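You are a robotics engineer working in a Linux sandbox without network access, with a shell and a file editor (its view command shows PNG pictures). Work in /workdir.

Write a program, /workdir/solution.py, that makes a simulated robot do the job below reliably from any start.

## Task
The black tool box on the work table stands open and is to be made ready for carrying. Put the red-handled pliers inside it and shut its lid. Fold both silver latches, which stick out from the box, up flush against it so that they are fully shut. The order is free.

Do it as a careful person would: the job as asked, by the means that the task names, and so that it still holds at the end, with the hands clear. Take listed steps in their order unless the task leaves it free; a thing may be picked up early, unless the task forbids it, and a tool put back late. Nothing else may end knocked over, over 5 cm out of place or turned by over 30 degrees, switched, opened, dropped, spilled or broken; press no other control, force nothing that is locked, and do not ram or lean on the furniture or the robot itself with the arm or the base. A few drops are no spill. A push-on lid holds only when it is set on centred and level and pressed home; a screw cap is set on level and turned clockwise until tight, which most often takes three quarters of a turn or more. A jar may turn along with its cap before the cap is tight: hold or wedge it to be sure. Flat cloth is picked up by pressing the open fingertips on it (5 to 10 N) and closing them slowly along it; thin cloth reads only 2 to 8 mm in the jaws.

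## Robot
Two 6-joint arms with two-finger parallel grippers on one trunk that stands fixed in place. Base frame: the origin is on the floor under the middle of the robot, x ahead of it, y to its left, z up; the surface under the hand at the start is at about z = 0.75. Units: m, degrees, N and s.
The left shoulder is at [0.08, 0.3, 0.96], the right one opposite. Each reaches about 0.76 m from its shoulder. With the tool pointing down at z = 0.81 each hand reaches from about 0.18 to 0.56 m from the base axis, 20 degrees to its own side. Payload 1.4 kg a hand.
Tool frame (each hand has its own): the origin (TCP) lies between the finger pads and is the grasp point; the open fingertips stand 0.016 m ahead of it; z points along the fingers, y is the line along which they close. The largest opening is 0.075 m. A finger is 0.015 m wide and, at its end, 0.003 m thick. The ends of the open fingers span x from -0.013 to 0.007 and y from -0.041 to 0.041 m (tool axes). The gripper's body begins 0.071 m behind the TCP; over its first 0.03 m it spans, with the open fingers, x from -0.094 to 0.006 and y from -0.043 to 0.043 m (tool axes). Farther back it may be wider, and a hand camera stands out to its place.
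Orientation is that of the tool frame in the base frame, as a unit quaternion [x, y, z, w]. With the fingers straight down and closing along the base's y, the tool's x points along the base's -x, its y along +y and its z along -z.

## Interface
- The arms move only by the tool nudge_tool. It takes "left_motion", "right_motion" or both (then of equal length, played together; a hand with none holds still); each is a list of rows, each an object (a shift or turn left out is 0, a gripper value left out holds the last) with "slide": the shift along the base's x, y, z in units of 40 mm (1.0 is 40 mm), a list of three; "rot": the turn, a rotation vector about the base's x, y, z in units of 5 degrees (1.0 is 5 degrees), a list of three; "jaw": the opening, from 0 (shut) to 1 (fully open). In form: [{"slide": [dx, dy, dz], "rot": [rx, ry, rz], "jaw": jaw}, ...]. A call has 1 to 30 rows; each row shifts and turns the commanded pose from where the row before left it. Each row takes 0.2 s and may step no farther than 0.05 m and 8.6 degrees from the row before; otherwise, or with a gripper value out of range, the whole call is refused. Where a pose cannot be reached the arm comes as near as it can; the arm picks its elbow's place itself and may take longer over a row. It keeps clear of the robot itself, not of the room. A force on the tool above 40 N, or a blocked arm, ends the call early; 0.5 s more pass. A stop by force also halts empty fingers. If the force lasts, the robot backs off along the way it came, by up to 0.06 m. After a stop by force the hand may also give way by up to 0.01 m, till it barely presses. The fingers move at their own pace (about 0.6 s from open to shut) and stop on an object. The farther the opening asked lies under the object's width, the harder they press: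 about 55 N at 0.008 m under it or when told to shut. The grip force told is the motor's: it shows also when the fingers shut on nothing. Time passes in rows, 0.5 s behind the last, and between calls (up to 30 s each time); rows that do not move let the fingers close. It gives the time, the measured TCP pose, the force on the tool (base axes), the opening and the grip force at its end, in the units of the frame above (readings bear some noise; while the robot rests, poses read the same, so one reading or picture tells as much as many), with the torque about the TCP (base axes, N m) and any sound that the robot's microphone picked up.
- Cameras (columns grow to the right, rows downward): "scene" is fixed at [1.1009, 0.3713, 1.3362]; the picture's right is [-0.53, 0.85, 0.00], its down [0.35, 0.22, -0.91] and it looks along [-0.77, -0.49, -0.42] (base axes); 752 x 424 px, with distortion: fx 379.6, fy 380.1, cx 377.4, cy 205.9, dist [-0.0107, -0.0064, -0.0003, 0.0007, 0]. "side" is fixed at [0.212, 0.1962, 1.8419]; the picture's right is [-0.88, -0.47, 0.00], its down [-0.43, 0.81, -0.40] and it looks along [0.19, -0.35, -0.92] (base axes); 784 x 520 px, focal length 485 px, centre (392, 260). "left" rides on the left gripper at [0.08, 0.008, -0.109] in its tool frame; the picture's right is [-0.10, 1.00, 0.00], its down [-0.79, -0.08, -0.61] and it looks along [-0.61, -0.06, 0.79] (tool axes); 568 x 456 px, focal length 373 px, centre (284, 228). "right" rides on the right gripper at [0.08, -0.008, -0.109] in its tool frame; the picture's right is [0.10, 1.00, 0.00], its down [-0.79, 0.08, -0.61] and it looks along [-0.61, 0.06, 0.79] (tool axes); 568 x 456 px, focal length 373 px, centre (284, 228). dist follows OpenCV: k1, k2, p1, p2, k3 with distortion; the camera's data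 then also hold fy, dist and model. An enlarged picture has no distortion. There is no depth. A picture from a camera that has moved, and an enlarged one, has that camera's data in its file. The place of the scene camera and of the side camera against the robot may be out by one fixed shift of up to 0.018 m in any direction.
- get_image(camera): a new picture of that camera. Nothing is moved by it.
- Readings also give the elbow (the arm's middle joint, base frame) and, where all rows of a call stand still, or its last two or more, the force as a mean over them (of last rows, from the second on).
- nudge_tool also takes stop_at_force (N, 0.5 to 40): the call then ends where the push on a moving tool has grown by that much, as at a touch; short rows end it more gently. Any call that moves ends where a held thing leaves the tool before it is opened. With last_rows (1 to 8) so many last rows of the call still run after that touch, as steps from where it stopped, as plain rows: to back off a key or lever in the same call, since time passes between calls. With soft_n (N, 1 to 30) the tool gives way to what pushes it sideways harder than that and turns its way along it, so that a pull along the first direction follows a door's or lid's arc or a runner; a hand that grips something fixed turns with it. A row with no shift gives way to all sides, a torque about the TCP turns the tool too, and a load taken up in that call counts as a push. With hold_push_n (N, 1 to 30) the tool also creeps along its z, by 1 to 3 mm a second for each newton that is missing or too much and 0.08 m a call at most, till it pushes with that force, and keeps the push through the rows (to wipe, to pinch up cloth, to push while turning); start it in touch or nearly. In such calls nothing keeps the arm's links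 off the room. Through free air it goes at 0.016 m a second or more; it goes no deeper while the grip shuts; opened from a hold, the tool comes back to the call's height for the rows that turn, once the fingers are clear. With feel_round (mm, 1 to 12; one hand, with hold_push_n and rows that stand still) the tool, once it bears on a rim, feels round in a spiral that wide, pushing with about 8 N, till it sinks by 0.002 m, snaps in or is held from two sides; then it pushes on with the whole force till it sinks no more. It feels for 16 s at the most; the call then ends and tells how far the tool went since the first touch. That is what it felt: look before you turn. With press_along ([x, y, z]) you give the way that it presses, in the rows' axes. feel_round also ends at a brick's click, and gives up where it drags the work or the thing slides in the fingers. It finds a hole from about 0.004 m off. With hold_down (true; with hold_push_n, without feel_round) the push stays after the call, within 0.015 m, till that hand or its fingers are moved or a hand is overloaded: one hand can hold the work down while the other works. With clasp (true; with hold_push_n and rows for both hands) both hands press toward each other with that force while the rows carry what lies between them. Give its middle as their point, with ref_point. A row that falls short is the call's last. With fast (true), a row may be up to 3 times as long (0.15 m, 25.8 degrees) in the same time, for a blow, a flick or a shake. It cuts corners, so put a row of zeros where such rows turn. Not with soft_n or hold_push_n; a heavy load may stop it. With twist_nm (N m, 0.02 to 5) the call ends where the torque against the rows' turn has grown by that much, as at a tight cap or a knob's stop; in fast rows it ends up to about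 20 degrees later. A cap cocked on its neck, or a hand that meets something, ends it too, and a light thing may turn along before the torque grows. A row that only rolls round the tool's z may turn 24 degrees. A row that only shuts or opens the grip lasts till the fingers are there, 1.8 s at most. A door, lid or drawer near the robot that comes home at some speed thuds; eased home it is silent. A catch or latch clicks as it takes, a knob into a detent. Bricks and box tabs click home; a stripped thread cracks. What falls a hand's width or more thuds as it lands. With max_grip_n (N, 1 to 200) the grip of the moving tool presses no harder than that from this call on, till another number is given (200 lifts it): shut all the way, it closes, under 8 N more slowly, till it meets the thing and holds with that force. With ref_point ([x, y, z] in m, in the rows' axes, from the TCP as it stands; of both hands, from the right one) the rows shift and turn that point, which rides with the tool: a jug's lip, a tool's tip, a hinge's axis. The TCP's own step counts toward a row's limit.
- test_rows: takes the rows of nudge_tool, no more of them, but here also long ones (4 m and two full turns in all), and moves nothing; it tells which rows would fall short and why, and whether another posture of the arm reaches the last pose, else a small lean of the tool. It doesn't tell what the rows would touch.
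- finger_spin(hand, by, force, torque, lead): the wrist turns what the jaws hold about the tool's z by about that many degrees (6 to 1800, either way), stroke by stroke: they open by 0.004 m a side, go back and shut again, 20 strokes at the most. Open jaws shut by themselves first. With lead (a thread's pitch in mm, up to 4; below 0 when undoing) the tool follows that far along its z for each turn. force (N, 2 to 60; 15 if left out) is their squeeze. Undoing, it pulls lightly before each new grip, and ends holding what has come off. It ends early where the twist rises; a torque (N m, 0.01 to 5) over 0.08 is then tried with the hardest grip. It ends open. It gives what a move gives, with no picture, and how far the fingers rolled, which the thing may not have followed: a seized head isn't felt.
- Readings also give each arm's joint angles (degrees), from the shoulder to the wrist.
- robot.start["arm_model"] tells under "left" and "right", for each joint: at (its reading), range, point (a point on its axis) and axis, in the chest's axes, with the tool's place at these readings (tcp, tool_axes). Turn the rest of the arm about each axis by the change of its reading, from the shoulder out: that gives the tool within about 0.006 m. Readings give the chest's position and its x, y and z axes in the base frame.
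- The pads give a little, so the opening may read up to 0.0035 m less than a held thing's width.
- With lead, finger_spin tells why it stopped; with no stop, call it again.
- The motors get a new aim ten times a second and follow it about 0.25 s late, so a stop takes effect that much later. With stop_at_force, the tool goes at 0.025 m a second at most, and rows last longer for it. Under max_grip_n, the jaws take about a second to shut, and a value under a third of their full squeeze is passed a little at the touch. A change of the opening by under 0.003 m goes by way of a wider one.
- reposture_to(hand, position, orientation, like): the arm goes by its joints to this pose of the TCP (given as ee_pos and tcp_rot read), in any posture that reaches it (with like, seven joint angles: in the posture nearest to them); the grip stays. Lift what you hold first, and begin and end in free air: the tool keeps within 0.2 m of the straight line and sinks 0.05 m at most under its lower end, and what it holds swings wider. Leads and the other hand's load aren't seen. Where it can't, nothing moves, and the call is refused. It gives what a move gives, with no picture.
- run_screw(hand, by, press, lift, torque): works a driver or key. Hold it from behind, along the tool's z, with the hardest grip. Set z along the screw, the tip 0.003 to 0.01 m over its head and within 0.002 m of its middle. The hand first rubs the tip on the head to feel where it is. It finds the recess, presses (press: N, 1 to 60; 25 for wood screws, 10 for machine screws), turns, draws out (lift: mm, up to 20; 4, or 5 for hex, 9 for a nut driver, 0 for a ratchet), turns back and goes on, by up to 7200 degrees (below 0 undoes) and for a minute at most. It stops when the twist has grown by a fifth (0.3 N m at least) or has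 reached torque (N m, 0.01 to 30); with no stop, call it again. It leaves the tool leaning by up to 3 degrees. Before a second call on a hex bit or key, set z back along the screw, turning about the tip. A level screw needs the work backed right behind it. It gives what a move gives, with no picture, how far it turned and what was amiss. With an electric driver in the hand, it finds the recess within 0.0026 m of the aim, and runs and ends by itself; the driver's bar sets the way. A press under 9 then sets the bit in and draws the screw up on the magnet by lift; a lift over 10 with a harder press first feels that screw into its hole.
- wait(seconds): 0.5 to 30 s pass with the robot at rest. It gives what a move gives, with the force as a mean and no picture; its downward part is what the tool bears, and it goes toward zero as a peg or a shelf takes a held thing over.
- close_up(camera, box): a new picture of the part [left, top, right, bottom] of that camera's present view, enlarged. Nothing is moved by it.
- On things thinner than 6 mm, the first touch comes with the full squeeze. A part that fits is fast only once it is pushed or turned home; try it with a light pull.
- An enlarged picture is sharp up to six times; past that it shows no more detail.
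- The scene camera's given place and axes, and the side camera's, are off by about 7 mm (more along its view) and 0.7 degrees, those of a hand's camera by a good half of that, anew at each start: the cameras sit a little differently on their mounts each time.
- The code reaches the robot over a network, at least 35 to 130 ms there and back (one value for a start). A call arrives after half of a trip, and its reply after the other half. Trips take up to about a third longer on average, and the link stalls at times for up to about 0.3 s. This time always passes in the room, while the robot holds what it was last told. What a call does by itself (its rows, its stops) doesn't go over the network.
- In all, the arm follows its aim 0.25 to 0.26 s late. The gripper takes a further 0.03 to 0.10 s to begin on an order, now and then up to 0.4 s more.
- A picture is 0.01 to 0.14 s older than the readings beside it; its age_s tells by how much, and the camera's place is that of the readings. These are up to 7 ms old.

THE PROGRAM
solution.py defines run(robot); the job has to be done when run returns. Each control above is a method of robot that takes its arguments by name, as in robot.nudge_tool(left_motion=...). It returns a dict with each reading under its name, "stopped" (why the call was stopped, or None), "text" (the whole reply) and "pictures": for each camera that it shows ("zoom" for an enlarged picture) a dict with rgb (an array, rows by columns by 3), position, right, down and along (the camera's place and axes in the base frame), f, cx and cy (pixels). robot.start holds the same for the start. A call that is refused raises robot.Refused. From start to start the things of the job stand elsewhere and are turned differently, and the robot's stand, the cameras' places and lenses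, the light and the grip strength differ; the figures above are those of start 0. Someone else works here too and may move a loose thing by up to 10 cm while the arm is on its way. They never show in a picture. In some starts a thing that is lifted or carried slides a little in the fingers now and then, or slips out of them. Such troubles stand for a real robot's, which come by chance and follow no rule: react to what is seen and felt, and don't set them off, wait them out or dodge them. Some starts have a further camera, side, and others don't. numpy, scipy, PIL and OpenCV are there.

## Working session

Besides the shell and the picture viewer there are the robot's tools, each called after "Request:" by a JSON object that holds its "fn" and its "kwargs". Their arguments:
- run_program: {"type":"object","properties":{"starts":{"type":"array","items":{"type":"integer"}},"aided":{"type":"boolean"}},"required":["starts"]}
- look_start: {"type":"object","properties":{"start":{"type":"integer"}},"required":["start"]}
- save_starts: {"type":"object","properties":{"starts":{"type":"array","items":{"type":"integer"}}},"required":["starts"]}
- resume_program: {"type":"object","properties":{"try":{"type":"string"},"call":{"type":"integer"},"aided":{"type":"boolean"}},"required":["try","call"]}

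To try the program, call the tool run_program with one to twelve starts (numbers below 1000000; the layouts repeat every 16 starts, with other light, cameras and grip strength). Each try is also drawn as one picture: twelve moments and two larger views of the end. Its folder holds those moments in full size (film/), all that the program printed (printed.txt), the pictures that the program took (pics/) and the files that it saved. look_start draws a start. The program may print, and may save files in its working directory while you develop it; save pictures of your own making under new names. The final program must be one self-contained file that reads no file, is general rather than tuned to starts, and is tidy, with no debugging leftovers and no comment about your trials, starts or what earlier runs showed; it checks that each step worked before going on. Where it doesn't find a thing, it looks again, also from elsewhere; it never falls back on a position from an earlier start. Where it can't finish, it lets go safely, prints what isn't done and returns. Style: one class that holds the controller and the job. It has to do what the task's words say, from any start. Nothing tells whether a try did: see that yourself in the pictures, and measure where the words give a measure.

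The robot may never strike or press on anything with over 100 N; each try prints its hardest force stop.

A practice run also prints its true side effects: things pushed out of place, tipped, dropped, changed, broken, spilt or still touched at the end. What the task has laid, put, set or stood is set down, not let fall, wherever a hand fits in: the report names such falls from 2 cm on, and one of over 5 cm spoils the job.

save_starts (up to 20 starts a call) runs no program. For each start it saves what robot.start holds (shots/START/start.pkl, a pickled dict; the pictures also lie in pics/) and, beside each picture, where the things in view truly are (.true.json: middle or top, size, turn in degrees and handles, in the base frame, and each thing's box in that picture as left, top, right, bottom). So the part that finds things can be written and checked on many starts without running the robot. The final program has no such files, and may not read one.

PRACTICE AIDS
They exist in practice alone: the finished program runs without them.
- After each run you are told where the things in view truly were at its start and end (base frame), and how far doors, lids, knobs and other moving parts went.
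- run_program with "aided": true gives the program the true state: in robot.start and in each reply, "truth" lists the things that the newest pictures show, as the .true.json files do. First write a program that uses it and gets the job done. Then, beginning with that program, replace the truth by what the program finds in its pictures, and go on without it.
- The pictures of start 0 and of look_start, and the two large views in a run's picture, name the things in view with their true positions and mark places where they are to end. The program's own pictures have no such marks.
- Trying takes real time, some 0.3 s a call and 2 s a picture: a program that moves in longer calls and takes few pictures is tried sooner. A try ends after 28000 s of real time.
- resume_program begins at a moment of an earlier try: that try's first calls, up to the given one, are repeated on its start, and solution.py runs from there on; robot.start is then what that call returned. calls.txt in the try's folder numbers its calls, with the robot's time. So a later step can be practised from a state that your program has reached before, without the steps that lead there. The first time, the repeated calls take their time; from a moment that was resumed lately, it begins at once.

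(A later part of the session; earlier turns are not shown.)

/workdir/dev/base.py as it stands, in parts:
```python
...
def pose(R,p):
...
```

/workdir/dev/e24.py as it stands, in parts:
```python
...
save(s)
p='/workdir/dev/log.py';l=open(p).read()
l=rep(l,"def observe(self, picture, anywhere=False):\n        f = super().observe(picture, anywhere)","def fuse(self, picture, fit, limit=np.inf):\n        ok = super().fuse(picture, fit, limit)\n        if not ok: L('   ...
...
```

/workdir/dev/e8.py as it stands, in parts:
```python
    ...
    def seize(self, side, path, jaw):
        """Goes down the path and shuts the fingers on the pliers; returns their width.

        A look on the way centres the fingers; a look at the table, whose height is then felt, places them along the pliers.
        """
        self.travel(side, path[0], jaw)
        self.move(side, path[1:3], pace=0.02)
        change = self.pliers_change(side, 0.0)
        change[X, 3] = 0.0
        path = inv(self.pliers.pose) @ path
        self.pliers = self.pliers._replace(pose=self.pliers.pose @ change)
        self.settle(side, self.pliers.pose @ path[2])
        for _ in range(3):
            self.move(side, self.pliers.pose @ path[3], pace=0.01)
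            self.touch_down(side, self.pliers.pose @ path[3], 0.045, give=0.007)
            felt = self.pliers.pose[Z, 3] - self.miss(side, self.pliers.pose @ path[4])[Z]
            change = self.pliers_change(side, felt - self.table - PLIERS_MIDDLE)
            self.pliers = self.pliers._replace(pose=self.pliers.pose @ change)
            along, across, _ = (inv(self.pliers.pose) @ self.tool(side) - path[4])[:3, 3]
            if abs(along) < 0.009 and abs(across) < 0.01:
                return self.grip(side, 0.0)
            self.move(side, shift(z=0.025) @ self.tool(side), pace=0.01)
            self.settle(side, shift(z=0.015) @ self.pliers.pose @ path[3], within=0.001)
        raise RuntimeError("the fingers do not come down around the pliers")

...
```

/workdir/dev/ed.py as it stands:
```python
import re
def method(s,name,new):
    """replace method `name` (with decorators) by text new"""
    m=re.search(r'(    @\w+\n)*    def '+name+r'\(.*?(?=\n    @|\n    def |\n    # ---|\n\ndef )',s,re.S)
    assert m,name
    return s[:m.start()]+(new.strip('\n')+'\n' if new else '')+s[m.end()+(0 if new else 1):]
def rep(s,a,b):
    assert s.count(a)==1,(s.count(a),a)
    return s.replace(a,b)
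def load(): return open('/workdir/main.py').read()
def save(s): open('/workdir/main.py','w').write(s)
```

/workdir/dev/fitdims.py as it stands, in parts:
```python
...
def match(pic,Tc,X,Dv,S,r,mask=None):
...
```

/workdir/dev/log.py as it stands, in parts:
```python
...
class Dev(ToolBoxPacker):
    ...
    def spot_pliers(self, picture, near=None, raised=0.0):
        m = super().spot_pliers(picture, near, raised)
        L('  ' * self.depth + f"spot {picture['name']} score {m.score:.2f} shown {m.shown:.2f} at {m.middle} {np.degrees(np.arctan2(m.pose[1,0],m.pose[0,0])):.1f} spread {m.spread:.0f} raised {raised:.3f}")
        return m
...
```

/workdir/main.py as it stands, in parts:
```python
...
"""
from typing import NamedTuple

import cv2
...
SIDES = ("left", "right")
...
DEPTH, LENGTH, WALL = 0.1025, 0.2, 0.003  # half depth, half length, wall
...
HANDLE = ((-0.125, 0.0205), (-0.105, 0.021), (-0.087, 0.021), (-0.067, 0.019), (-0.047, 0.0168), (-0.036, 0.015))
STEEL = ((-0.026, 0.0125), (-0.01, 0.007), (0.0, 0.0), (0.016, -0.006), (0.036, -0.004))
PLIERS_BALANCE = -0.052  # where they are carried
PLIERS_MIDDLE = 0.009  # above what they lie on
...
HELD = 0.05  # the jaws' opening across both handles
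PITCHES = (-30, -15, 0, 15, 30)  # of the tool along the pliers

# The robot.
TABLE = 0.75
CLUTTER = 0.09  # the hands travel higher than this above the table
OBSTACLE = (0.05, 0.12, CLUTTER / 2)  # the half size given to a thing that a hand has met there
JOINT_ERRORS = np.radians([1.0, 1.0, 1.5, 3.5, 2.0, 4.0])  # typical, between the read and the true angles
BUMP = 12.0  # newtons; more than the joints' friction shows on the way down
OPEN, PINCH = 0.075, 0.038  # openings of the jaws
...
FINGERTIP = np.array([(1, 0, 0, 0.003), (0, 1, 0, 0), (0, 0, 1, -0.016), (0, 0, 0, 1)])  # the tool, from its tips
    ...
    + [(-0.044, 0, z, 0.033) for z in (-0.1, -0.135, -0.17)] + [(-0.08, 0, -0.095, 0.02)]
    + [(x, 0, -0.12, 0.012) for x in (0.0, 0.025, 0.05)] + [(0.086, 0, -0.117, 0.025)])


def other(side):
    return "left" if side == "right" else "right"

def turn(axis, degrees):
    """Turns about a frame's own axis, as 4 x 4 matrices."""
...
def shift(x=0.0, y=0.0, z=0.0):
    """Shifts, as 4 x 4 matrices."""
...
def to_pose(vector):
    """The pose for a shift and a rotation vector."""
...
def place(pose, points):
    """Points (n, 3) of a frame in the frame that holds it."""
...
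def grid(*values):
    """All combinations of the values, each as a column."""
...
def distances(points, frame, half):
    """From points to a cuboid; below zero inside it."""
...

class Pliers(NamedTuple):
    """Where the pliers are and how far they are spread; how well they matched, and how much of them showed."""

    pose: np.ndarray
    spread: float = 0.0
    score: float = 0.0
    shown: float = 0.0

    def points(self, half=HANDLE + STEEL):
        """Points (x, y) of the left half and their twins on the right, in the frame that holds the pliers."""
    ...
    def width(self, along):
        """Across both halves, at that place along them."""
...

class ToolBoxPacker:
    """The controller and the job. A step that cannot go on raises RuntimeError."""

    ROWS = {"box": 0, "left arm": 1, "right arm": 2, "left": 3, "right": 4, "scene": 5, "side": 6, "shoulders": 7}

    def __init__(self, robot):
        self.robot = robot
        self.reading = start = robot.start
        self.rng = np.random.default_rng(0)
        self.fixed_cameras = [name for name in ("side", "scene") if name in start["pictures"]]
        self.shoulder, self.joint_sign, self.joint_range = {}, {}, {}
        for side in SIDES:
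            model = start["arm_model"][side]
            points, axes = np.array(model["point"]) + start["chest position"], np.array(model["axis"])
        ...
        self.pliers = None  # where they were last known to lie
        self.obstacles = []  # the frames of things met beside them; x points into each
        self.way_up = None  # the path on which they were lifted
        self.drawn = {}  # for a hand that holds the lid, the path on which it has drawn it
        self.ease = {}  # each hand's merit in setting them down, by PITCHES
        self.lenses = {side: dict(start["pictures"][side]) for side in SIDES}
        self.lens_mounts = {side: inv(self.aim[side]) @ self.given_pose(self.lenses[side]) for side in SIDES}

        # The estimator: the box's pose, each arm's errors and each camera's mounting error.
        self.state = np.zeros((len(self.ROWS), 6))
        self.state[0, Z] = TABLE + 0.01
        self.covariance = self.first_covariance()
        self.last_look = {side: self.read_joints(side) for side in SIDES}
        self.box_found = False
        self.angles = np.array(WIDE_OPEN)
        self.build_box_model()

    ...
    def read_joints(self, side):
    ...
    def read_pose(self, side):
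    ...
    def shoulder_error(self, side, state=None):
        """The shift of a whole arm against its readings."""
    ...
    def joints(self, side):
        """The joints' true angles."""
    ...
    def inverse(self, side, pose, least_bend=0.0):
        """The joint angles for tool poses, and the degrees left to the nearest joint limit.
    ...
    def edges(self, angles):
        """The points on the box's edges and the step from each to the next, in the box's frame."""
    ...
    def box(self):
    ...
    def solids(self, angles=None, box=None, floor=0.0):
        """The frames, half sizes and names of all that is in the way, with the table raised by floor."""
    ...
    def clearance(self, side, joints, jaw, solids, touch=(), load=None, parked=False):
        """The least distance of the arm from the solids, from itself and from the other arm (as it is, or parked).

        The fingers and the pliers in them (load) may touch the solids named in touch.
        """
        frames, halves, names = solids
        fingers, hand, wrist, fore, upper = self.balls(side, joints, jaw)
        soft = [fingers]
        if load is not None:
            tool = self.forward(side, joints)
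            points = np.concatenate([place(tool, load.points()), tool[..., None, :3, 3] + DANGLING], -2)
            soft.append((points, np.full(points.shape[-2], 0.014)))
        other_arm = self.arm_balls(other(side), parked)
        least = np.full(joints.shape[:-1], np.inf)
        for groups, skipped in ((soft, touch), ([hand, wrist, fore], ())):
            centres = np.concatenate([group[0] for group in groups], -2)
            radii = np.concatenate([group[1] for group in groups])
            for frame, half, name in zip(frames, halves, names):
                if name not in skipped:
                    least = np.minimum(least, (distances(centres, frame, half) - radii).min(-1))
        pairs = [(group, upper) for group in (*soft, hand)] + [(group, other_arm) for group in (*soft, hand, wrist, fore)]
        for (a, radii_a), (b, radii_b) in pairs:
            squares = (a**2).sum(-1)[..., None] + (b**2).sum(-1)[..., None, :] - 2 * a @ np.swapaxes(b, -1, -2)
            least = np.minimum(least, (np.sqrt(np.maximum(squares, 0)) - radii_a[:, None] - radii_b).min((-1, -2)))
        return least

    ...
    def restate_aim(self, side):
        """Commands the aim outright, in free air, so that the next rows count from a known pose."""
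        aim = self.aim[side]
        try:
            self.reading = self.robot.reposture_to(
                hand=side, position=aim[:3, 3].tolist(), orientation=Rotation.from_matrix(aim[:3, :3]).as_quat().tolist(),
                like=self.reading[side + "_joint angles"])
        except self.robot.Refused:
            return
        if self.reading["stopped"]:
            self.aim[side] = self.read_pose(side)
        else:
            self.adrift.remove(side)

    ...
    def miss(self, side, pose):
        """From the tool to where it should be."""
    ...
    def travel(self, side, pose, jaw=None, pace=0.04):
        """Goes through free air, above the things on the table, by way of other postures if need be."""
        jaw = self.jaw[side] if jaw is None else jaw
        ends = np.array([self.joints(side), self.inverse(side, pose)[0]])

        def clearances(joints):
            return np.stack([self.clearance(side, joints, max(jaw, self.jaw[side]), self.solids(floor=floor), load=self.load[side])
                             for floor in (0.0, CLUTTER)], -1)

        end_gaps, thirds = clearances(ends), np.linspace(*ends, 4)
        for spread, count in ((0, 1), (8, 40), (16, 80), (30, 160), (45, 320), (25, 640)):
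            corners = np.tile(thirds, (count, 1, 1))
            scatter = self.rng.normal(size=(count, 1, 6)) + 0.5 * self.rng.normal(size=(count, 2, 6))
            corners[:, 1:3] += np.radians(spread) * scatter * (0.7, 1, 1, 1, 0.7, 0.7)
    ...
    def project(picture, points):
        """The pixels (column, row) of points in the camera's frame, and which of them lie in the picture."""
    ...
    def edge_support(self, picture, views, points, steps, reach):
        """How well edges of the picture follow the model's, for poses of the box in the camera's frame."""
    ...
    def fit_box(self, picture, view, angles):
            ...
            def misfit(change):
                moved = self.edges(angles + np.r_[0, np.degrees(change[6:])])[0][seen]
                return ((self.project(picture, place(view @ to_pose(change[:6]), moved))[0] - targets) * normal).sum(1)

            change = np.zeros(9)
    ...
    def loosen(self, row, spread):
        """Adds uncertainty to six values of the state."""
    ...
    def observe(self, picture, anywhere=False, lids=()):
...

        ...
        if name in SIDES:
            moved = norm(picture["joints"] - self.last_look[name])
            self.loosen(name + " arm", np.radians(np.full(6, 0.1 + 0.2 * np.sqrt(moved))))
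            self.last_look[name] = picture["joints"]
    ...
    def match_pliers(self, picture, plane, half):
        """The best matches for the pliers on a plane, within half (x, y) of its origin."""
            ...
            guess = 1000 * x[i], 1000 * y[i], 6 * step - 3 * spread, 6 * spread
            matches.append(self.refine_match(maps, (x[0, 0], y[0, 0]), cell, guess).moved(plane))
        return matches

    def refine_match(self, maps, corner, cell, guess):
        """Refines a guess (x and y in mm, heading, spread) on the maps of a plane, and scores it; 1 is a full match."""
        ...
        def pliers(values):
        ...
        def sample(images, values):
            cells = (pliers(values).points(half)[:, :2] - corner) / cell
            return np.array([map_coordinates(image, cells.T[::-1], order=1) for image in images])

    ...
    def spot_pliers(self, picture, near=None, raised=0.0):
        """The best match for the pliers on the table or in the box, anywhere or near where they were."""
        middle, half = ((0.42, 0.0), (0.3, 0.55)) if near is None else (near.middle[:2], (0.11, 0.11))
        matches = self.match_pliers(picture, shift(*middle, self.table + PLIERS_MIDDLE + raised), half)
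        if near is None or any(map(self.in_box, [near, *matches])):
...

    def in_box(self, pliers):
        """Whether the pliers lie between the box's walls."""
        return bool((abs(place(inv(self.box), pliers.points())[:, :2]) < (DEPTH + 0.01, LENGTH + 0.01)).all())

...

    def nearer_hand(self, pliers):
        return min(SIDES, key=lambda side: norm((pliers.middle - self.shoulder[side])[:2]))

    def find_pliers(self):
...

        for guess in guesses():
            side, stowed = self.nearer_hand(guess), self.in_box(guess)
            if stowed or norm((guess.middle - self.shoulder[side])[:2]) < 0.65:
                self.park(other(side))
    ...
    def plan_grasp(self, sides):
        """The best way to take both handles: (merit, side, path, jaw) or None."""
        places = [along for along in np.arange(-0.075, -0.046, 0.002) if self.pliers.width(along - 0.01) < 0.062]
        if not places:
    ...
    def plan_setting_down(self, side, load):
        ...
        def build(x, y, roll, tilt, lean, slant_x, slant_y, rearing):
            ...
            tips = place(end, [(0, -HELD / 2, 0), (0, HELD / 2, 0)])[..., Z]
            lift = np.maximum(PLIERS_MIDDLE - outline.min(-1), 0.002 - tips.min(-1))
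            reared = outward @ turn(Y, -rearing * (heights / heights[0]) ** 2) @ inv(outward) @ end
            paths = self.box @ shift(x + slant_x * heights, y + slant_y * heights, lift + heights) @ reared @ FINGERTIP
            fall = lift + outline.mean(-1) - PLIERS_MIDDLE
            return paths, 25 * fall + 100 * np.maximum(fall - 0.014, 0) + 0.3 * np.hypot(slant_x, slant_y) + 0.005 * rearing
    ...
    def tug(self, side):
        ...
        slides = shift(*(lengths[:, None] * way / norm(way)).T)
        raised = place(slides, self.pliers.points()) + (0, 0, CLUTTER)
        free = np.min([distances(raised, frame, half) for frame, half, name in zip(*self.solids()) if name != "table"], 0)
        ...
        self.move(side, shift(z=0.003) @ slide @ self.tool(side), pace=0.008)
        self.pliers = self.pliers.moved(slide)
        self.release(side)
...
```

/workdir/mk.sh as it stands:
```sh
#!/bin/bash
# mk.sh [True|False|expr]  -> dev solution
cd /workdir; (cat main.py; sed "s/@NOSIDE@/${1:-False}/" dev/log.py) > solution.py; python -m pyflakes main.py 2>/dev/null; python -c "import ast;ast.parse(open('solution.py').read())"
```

```bash
cd /workdir/dev && cat > e26.py <<'E'
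from ed import *
import re
s=load()
a=s.index("class Pliers(NamedTuple):");b=s.index("class ToolBoxPacker:")
s=s[:a]+'''def outline(pliers, half=HANDLE + STEEL):
    """Points (x, y) of the pliers' left half and their twins on the right, in the frame that holds the pliers."""
    left = np.c_[half, np.zeros(len(half))] @ turn(Z, pliers.spread / 2)[:3, :3]
    return place(pliers.pose, np.vstack([left, left * (1, -1, 1)]))


def breadth(pliers, along):
    """Across both halves, at that place along them."""
    x, y = np.transpose(HANDLE + STEEL)
    return 2 * (np.interp(along, x, abs(y)) + abs(along) * np.tan(np.radians(pliers.spread / 2))) + 0.012


def middle(pliers):
    return place(pliers.pose, [(PLIERS_BALANCE, 0, 0)])[0]


def moved(pliers, change):
    return pliers._replace(pose=change @ pliers.pose)


def likely(match):
    return match.score > 0.56 and match.shown > 0.2


def sure(match):
    return match.score > 0.68 and match.shown > 0.85


'''+s[b:]
s=rep(s,"from typing import NamedTuple\n","from collections import namedtuple\n")
s=rep(s,'''PITCHES = (-30, -15, 0, 15, 30)  # of the tool along the pliers
''','''PITCHES = (-30, -15, 0, 15, 30)  # of the tool along the pliers
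# Where they are and how far they are spread; how well they matched in a picture, and how much of them showed.
Pliers = namedtuple("Pliers", "pose spread score shown", defaults=(0.0, 0.0, 0.0))
''')
s=rep(s,'''
    ROWS = {"box": 0, "left arm": 1, "right arm": 2, "left": 3, "right": 4, "scene": 5, "side": 6, "shoulders": 7}
''','')
s=rep(s,'''[(0.086, 0, -0.117, 0.025)])
''','''[(0.086, 0, -0.117, 0.025)])

# The rows of the estimator's state, six values each: the box's pose, and the errors of the arms and cameras.
ROWS = {"box": 0, "left arm": 1, "right arm": 2, "left": 3, "right": 4, "scene": 5, "side": 6, "shoulders": 7}
''')
s=s.replace("self.ROWS","ROWS")
s=rep(s,'''        # The estimator: the box's pose, each arm's errors and each camera's mounting error.
''','')
s=s.replace("load.points()","outline(load)").replace("self.pliers.points()","outline(self.pliers)").replace("pliers.points()","outline(pliers)")
s=rep(s,"pliers(values).points(half)","outline(pliers(values), half)")
s=rep(s,"self.refine_match(maps, (x[0, 0], y[0, 0]), cell, guess).moved(plane)","moved(self.refine_match(maps, (x[0, 0], y[0, 0]), cell, guess), plane)")
s=rep(s,"self.pliers.moved(slide)","moved(self.pliers, slide)")
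s=s.replace("self.pliers.width(","breadth(self.pliers, ")
s=rep(s,'''            outline = place(end @ FINGERTIP, outline(load))[..., Z]
''','''            hanging = place(end @ FINGERTIP, outline(load))[..., Z]
''')
s=rep(s,"outline.min(-1)","hanging.min(-1)");s=rep(s,"outline.mean(-1)","hanging.mean(-1)")
s=rep(s,'''        middle, half = ((0.42, 0.0), (0.3, 0.55)) if near is None else (near.middle[:2], (0.11, 0.11))
        matches = self.match_pliers(picture, shift(*middle, self''','''        centre, half = ((0.42, 0.0), (0.3, 0.55)) if near is None else (near.middle[:2], (0.11, 0.11))
        matches = self.match_pliers(picture, shift(*centre, self''')
s=re.sub(r"((?:self\.)?\w+)\.(middle|likely|sure)\b",r"\2(\1)",s)
s=rep(s,'''                moved = self.edges(angles + np.r_[0, np.degrees(change[6:])])[0][seen]
                return ((self.project(picture, place(view @ to_pose(change[:6]), moved))[0] - targets) * normal).sum(1)
''','''                swung = self.edges(angles + np.r_[0, np.degrees(change[6:])])[0][seen]
                return ((self.project(picture, place(view @ to_pose(change[:6]), swung))[0] - targets) * normal).sum(1)
''')
s=rep(s,'''            moved = norm(picture["joints"] - self.last_look[name])
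            self.loosen(name + " arm", np.radians(np.full(6, 0.1 + 0.2 * np.sqrt(moved))))''','''            way = norm(picture["joints"] - self.last_look[name])
            self.loosen(name + " arm", np.radians(np.full(6, 0.1 + 0.2 * np.sqrt(way))))''')
s=method(s,'nearer_hand','''
    def distance_to(self, side, pliers):
        """From a shoulder to the pliers, seen from above."""
        return norm((middle(pliers) - self.shoulder[side])[:2])
''')
s=rep(s,"side, stowed = self.nearer_hand(guess), self.in_box(guess)\n            if stowed or norm((middle(guess) - self.shoulder[side])[:2]) < 0.65:",
 "side, stowed = min(SIDES, key=lambda side: self.distance_to(side, guess)), self.in_box(guess)\n            if stowed or self.distance_to(side, guess) < 0.65:")
s=rep(s,"if norm((middle(self.pliers) - self.shoulder[side])[:2]) < 0.6]","if self.distance_to(side, self.pliers) < 0.6]")
save(s)
p='/workdir/dev/log.py';l=open(p).read()
l=rep(l,"{m.middle}","{middle(m)}");open(p,'w').write(l)
E
python e26.py && cd .. && grep -n -E "\b(moved|middle|outline|likely|sure|breadth)\b *[,=]" main.py | grep -v "def \|\"" | cut -c1-140; awk 'length>120 {print NR": "$0}' main.py
```

```text
31: LATCH_TRACK = ((-0.2, 0.16), (-0.19, 0.05), (-0.135, 0.05), (-0.135, 0.105), (-0.129, 0.121), (-0.113, 0.121), (-0.18, 0.16))
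229:         upper = shift(*(self.shoulder[side] + self.shoulder_error(side))) @ turn(Z, q[0]) @ shift(x=0.02) @ turn(Y, q[1])
339:             frames, halves, names = np.vstack([frames, [frame]]), np.vstack([halves, OBSTACLE]), np.r_[names, ["obstacle"]]
384:         pairs = [(group, upper) for group in (*soft, hand)] + [(group, other_arm) for group in (*soft, hand, wrist, fore)]
423:                        and self.read_pose(side)[Z, 3] < self.aim[side][Z, 3] and norm(self.reading[side + "_force"]) < BUMP)
435:                 hand=side, position=aim[:3, 3].tolist(), orientation=Rotation.from_matrix(aim[:3, :3]).as_quat().tolist(),
477:         """Lowers the command from the pose, by depth at most, till the tool bears hard or has stood still for give of it."""
494:             return np.stack([self.clearance(side, joints, max(jaw, self.jaw[side]), self.solids(floor=floor), load=self.load[side])
512:                 steps = [np.linspace(a, b, int(abs(b - a).max() / np.radians(5)) + 2)[1:] for a, b in zip(best, best[1:])]
575:                 gap = np.min([self.clearance(side, joints[kept, k], jaw, self.solids(None if angles is None else angles[k]),
681:         order = order[self.clearance(side, joints[order], OPEN, self.solids(floor=CLUTTER), load=self.load[side]) > 0.04]
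743:             profile = map_coordinates(picture["light"], [probes[..., 1], probes[..., 0]], order=1, mode="nearest").mean(2)
779:             changes = changes[np.argsort(-self.edge_support(picture, view @ to_pose(changes), points, steps, reach))[:kept]]
784:         x, y, yaw = (v[:, 0] for v in grid(np.arange(0.3, 0.82, 0.016), np.arange(-0.55, 0.55, 0.016), np.arange(-110, 111, 5)))
799:             if len(chosen) < 40 and all(np.hypot(x[i] - x[j], y[i] - y[j]) > 0.03 or abs(yaw[i] - yaw[j]) > 8 for j in chosen):
812:         """The state's uncertainty at the outset. An arm is calibrated so that its joint errors hardly shift the tool there."""
816:         causes = np.diag(np.r_[box, JOINT_ERRORS, JOINT_ERRORS, hand_camera, hand_camera, fixed_camera, fixed_camera, [0.005] * 6])
856:         """Fits the box to a picture and, if it fits well, brings the estimate up to date. The lid may have gone to one of lids.
858:         A hand's camera that shows the box far from where it should be is believed only when a further look bears it out.
869:         if not fit or fit["expected"].sum() < 500 or fit["fitted"].sum() < (0.72 if anywhere else 0.6) * fit["expected"].sum():
950:         steel = 0.6 * (off_steel < 0.004) - 0.55 * ((off_steel > 0.008) & (off_steel < 0.016) & outside & (abs(x) > 0.014))
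1053:             wanted = {side: unseen & (distance[side] < 0.55) & (distance[side] < distance[other(side)] + 0.1) for side in SIDES}
1145:             return paths, 25 * fall + 100 * np.maximum(fall - 0.014, 0) + 0.3 * np.hypot(slant_x, slant_y) + 0.005 * rearing
1195:             raised = self.pliers.pose[Z, 3] - self.miss(side, self.pliers.pose @ path[4])[Z] - self.table - PLIERS_MIDDLE
1234:         """Slides the pinched pliers to where they lie most freely: off an obstacle, else toward or away from the box."""
1241:         free = np.min([distances(raised, frame, half) for frame, half, name in zip(*self.solids()) if name != "table"], 0)
1320:         spots = np.array([(-0.055, LENGTH, -90), (-0.075, LENGTH, -90)] + [(-DEPTH, y, 0) for y in (0.165, 0.055, -0.055, -0.165)]
1338:             return paths, 0.006 * (abs(first_skew) + abs(last_skew)) + 0.015 * (abs(first_dip) + last_dip) + 5 * (x + DEPTH)
1351:                      @ turn(Y, first_dip + share * (last_dip - first_dip)) @ shift(z=np.r_[-0.025, np.full(6, 0.026), -0.04])
```

```bash
cd /workdir/dev && cat > e27.py <<'E'
from ed import *
s=load()
R=[
("LATCH_TRACK = ((-0.2, 0.16), (-0.19, 0.05), (-0.135, 0.05), (-0.135, 0.105), (-0.129, 0.121), (-0.113, 0.121), (-0.18, 0.16))",
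 "LATCH_TRACK = ((-0.2, 0.16), (-0.19, 0.05), (-0.135, 0.05), (-0.135, 0.105), (-0.129, 0.121), (-0.113, 0.121),\n               (-0.18, 0.16))"),
("        upper = shift(*(self.shoulder[side] + self.shoulder_error(side))) @ turn(Z, q[0])",
 "        shoulder = self.shoulder[side] + self.shoulder_error(side)\n        upper = shift(*shoulder) @ turn(Z, q[0])"),
('''            frames, halves, names = np.vstack([frames, [frame]]), np.vstack([halves, OBSTACLE]), np.r_[names, ["obstacle"]]''',
 '''            frames, halves = np.vstack([frames, [frame]]), np.vstack([halves, OBSTACLE])
            names = np.r_[names, ["obstacle"]]'''),
("        pairs = [(group, upper) for group in (*soft, hand)] + [(group, other_arm) for group in (*soft, hand, wrist, fore)]",
 "        pairs = [(group, upper) for group in (*soft, hand)]\n        pairs += [(group, other_arm) for group in (*soft, hand, wrist, fore)]"),
('''                       and self.read_pose(side)[Z, 3] < self.aim[side][Z, 3] and norm(self.reading[side + "_force"]) < BUMP)''',
 '''                       and self.read_pose(side)[Z, 3] < self.aim[side][Z, 3]
                       and norm(self.reading[side + "_force"]) < BUMP)'''),
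('''        aim = self.aim[side]
        try:
            self.reading = self.robot.reposture_to(
                hand=side, position=aim[:3, 3].tolist(), orientation=Rotation.from_matrix(aim[:3, :3]).as_quat().tolist(),
                like=self.reading[side + "_joint angles"])''',
 '''        position, orientation = self.aim[side][:3, 3], Rotation.from_matrix(self.aim[side][:3, :3]).as_quat()
        try:
            self.reading = self.robot.reposture_to(hand=side, position=position.tolist(),
                                                   orientation=orientation.tolist(),
                                                   like=self.reading[side + "_joint angles"])'''),
('''"""Lowers the command from the pose, by depth at most, till the tool bears hard or has stood still for give of it."""''',
 '''"""Lowers the command from the pose, by depth at most, till the tool bears hard or stays behind by give."""'''),
('''        ends = np.array([self.joints(side), self.inverse(side, pose)[0]])

        def clearances(joints):
            return np.stack([self.clearance(side, joints, max(jaw, self.jaw[side]), self.solids(floor=floor), load=self.load[side])''',
 '''        ends, widest = np.array([self.joints(side), self.inverse(side, pose)[0]]), max(jaw, self.jaw[side])

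        def clearances(joints):
            return np.stack([self.clearance(side, joints, widest, self.solids(floor=floor), load=self.load[side])'''),
("                steps = [np.linspace(a, b, int(abs(b - a).max() / np.radians(5)) + 2)[1:] for a, b in zip(best, best[1:])]",
 "                steps = [np.linspace(a, b, int(abs(b - a).max() / np.radians(5)) + 2)[1:]\n                         for a, b in zip(best, best[1:])]"),
('''                gap = np.min([self.clearance(side, joints[kept, k], jaw, self.solids(None if angles is None else angles[k]),''',
 '''                gap = np.min([self.clearance(side, joints[kept, k], jaw,
                                             self.solids(None if angles is None else angles[k]),'''),
("        order = order[self.clearance(side, joints[order], OPEN, self.solids(floor=CLUTTER), load=self.load[side]) > 0.04]\n        solids, merits = self.solids(), []",
 "        gaps = self.clearance(side, joints[order], OPEN, self.solids(floor=CLUTTER), load=self.load[side])\n        order, solids, merits = order[gaps > 0.04], self.solids(), []"),
('''            profile = map_coordinates(picture["light"], [probes[..., 1], probes[..., 0]], order=1, mode="nearest").mean(2)''',
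 '''            rows_and_columns = [probes[..., 1], probes[..., 0]]
            profile = map_coordinates(picture["light"], rows_and_columns, order=1, mode="nearest").mean(2)'''),
("            changes = changes[np.argsort(-self.edge_support(picture, view @ to_pose(changes), points, steps, reach))[:kept]]",
 "            support = self.edge_support(picture, view @ to_pose(changes), points, steps, reach)\n            changes = changes[np.argsort(-support)[:kept]]"),
("        x, y, yaw = (v[:, 0] for v in grid(np.arange(0.3, 0.82, 0.016), np.arange(-0.55, 0.55, 0.016), np.arange(-110, 111, 5)))",
 "        poses = grid(np.arange(0.3, 0.82, 0.016), np.arange(-0.55, 0.55, 0.016), np.arange(-110, 111, 5))\n        x, y, yaw = (column[:, 0] for column in poses)"),
("            if len(chosen) < 40 and all(np.hypot(x[i] - x[j], y[i] - y[j]) > 0.03 or abs(yaw[i] - yaw[j]) > 8 for j in chosen):",
 "            apart = (np.hypot(x[i] - x[j], y[i] - y[j]) > 0.03 or abs(yaw[i] - yaw[j]) > 8 for j in chosen)\n            if len(chosen) < 40 and all(apart):"),
('''"""The state's uncertainty at the outset. An arm is calibrated so that its joint errors hardly shift the tool there."""''',
 '''"""The state's uncertainty at the outset, where an arm's joint errors turn the tool but hardly shift it."""'''),
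("        causes = np.diag(np.r_[box, JOINT_ERRORS, JOINT_ERRORS, hand_camera, hand_camera, fixed_camera, fixed_camera, [0.005] * 6])\n        for k, side in enumerate(SIDES):\n            joints, arm, shoulder = self.read_joints(side), 6 * ROWS[side + \" arm\"], 6 * ROWS[\"shoulders\"] + 3 * k",
 "        causes = np.diag(np.ravel([box, JOINT_ERRORS, JOINT_ERRORS, hand_camera, hand_camera, fixed_camera, fixed_camera,\n                                   np.full(6, 0.005)]))\n        for k, side in enumerate(SIDES):\n            joints, arm, shoulder = self.read_joints(side), 6 * ROWS[side + \" arm\"], 6 * ROWS[\"shoulders\"] + 3 * k"),
('''        """Fits the box to a picture and, if it fits well, brings the estimate up to date. The lid may have gone to one of lids.

        A hand's camera that shows the box far from where it should be is believed only when a further look bears it out.
''','''        """Fits the box to a picture and, if it fits well, brings the estimate up to date.

        lids are other angles to which the lid may have gone. A hand's camera that shows the box far from
        where it should be is believed only when a further look bears it out.
'''),
('''        if not fit or fit["expected"].sum() < 500 or fit["fitted"].sum() < (0.72 if anywhere else 0.6) * fit["expected"].sum():''',
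 '''        needed = 0.72 if anywhere else 0.6
        if not fit or fit["expected"].sum() < 500 or fit["fitted"].sum() < needed * fit["expected"].sum():'''),
("        steel = 0.6 * (off_steel < 0.004) - 0.55 * ((off_steel > 0.008) & (off_steel < 0.016) & outside & (abs(x) > 0.014))",
 "        around_steel = (off_steel > 0.008) & (off_steel < 0.016) & outside & (abs(x) > 0.014)\n        steel = 0.6 * (off_steel < 0.004) - 0.55 * around_steel"),
("            wanted = {side: unseen & (distance[side] < 0.55) & (distance[side] < distance[other(side)] + 0.1) for side in SIDES}",
 "            wanted = {side: unseen & (distance[side] < np.minimum(0.55, distance[other(side)] + 0.1)) for side in SIDES}"),
("            return paths, 25 * fall + 100 * np.maximum(fall - 0.014, 0) + 0.3 * np.hypot(slant_x, slant_y) + 0.005 * rearing",
 "            cost = 25 * fall + 100 * np.maximum(fall - 0.014, 0) + 0.3 * np.hypot(slant_x, slant_y) + 0.005 * rearing\n            return paths, cost"),
("            raised = self.pliers.pose[Z, 3] - self.miss(side, self.pliers.pose @ path[4])[Z] - self.table - PLIERS_MIDDLE",
 "            felt = self.pliers.pose[Z, 3] - self.miss(side, self.pliers.pose @ path[4])[Z]\n            raised = felt - self.table - PLIERS_MIDDLE"),
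('''"""Slides the pinched pliers to where they lie most freely: off an obstacle, else toward or away from the box."""''',
 '''"""Slides the pinched pliers to where they lie most freely: off an obstacle, else to or from the box."""'''),
('''        free = np.min([distances(raised, frame, half) for frame, half, name in zip(*self.solids()) if name != "table"], 0)''',
 '''        free = np.min([distances(raised, frame, half) for frame, half, name in zip(*self.solids())
                       if name != "table"], 0)'''),
("        spots = np.array([(-0.055, LENGTH, -90), (-0.075, LENGTH, -90)] + [(-DEPTH, y, 0) for y in (0.165, 0.055, -0.055, -0.165)]",
 "        spots = np.array([(-0.055, LENGTH, -90), (-0.075, LENGTH, -90)]\n                         + [(-DEPTH, y, 0) for y in (0.165, 0.055, -0.055, -0.165)]"),
("            return paths, 0.006 * (abs(first_skew) + abs(last_skew)) + 0.015 * (abs(first_dip) + last_dip) + 5 * (x + DEPTH)",
 "            cost = 0.006 * (abs(first_skew) + abs(last_skew)) + 0.015 * (abs(first_dip) + last_dip) + 5 * (x + DEPTH)\n            return paths, cost"),
('''                     @ turn(Y, first_dip + share * (last_dip - first_dip)) @ shift(z=np.r_[-0.025, np.full(6, 0.026), -0.04])
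                     @ turn(Z, 180 * (flip > 0)) @ FINGERTIP)''',
 '''                     @ turn(Y, first_dip + share * (last_dip - first_dip))
                     @ shift(z=np.r_[-0.025, np.full(6, 0.026), -0.04]) @ turn(Z, 180 * (flip > 0)) @ FINGERTIP)'''),
]
for a,b in R: s=rep(s,a,b)
s=rep(s,'''        causes = np.diag(np.ravel([box, JOINT_ERRORS, JOINT_ERRORS, hand_camera, hand_camera, fixed_camera, fixed_camera,
                                   np.full(6, 0.005)]))''','''        causes = np.diag(np.ravel([box, JOINT_ERRORS, JOINT_ERRORS, hand_camera, hand_camera,
                                   fixed_camera, fixed_camera, np.full(6, 0.005)]))''')
save(s)
E
python e27.py && cd .. && awk 'length>120 {print NR": "$0}' main.py; python -c "import main" && wc -l main.py && ./mk.sh False
```

```text
1545 main.py
```

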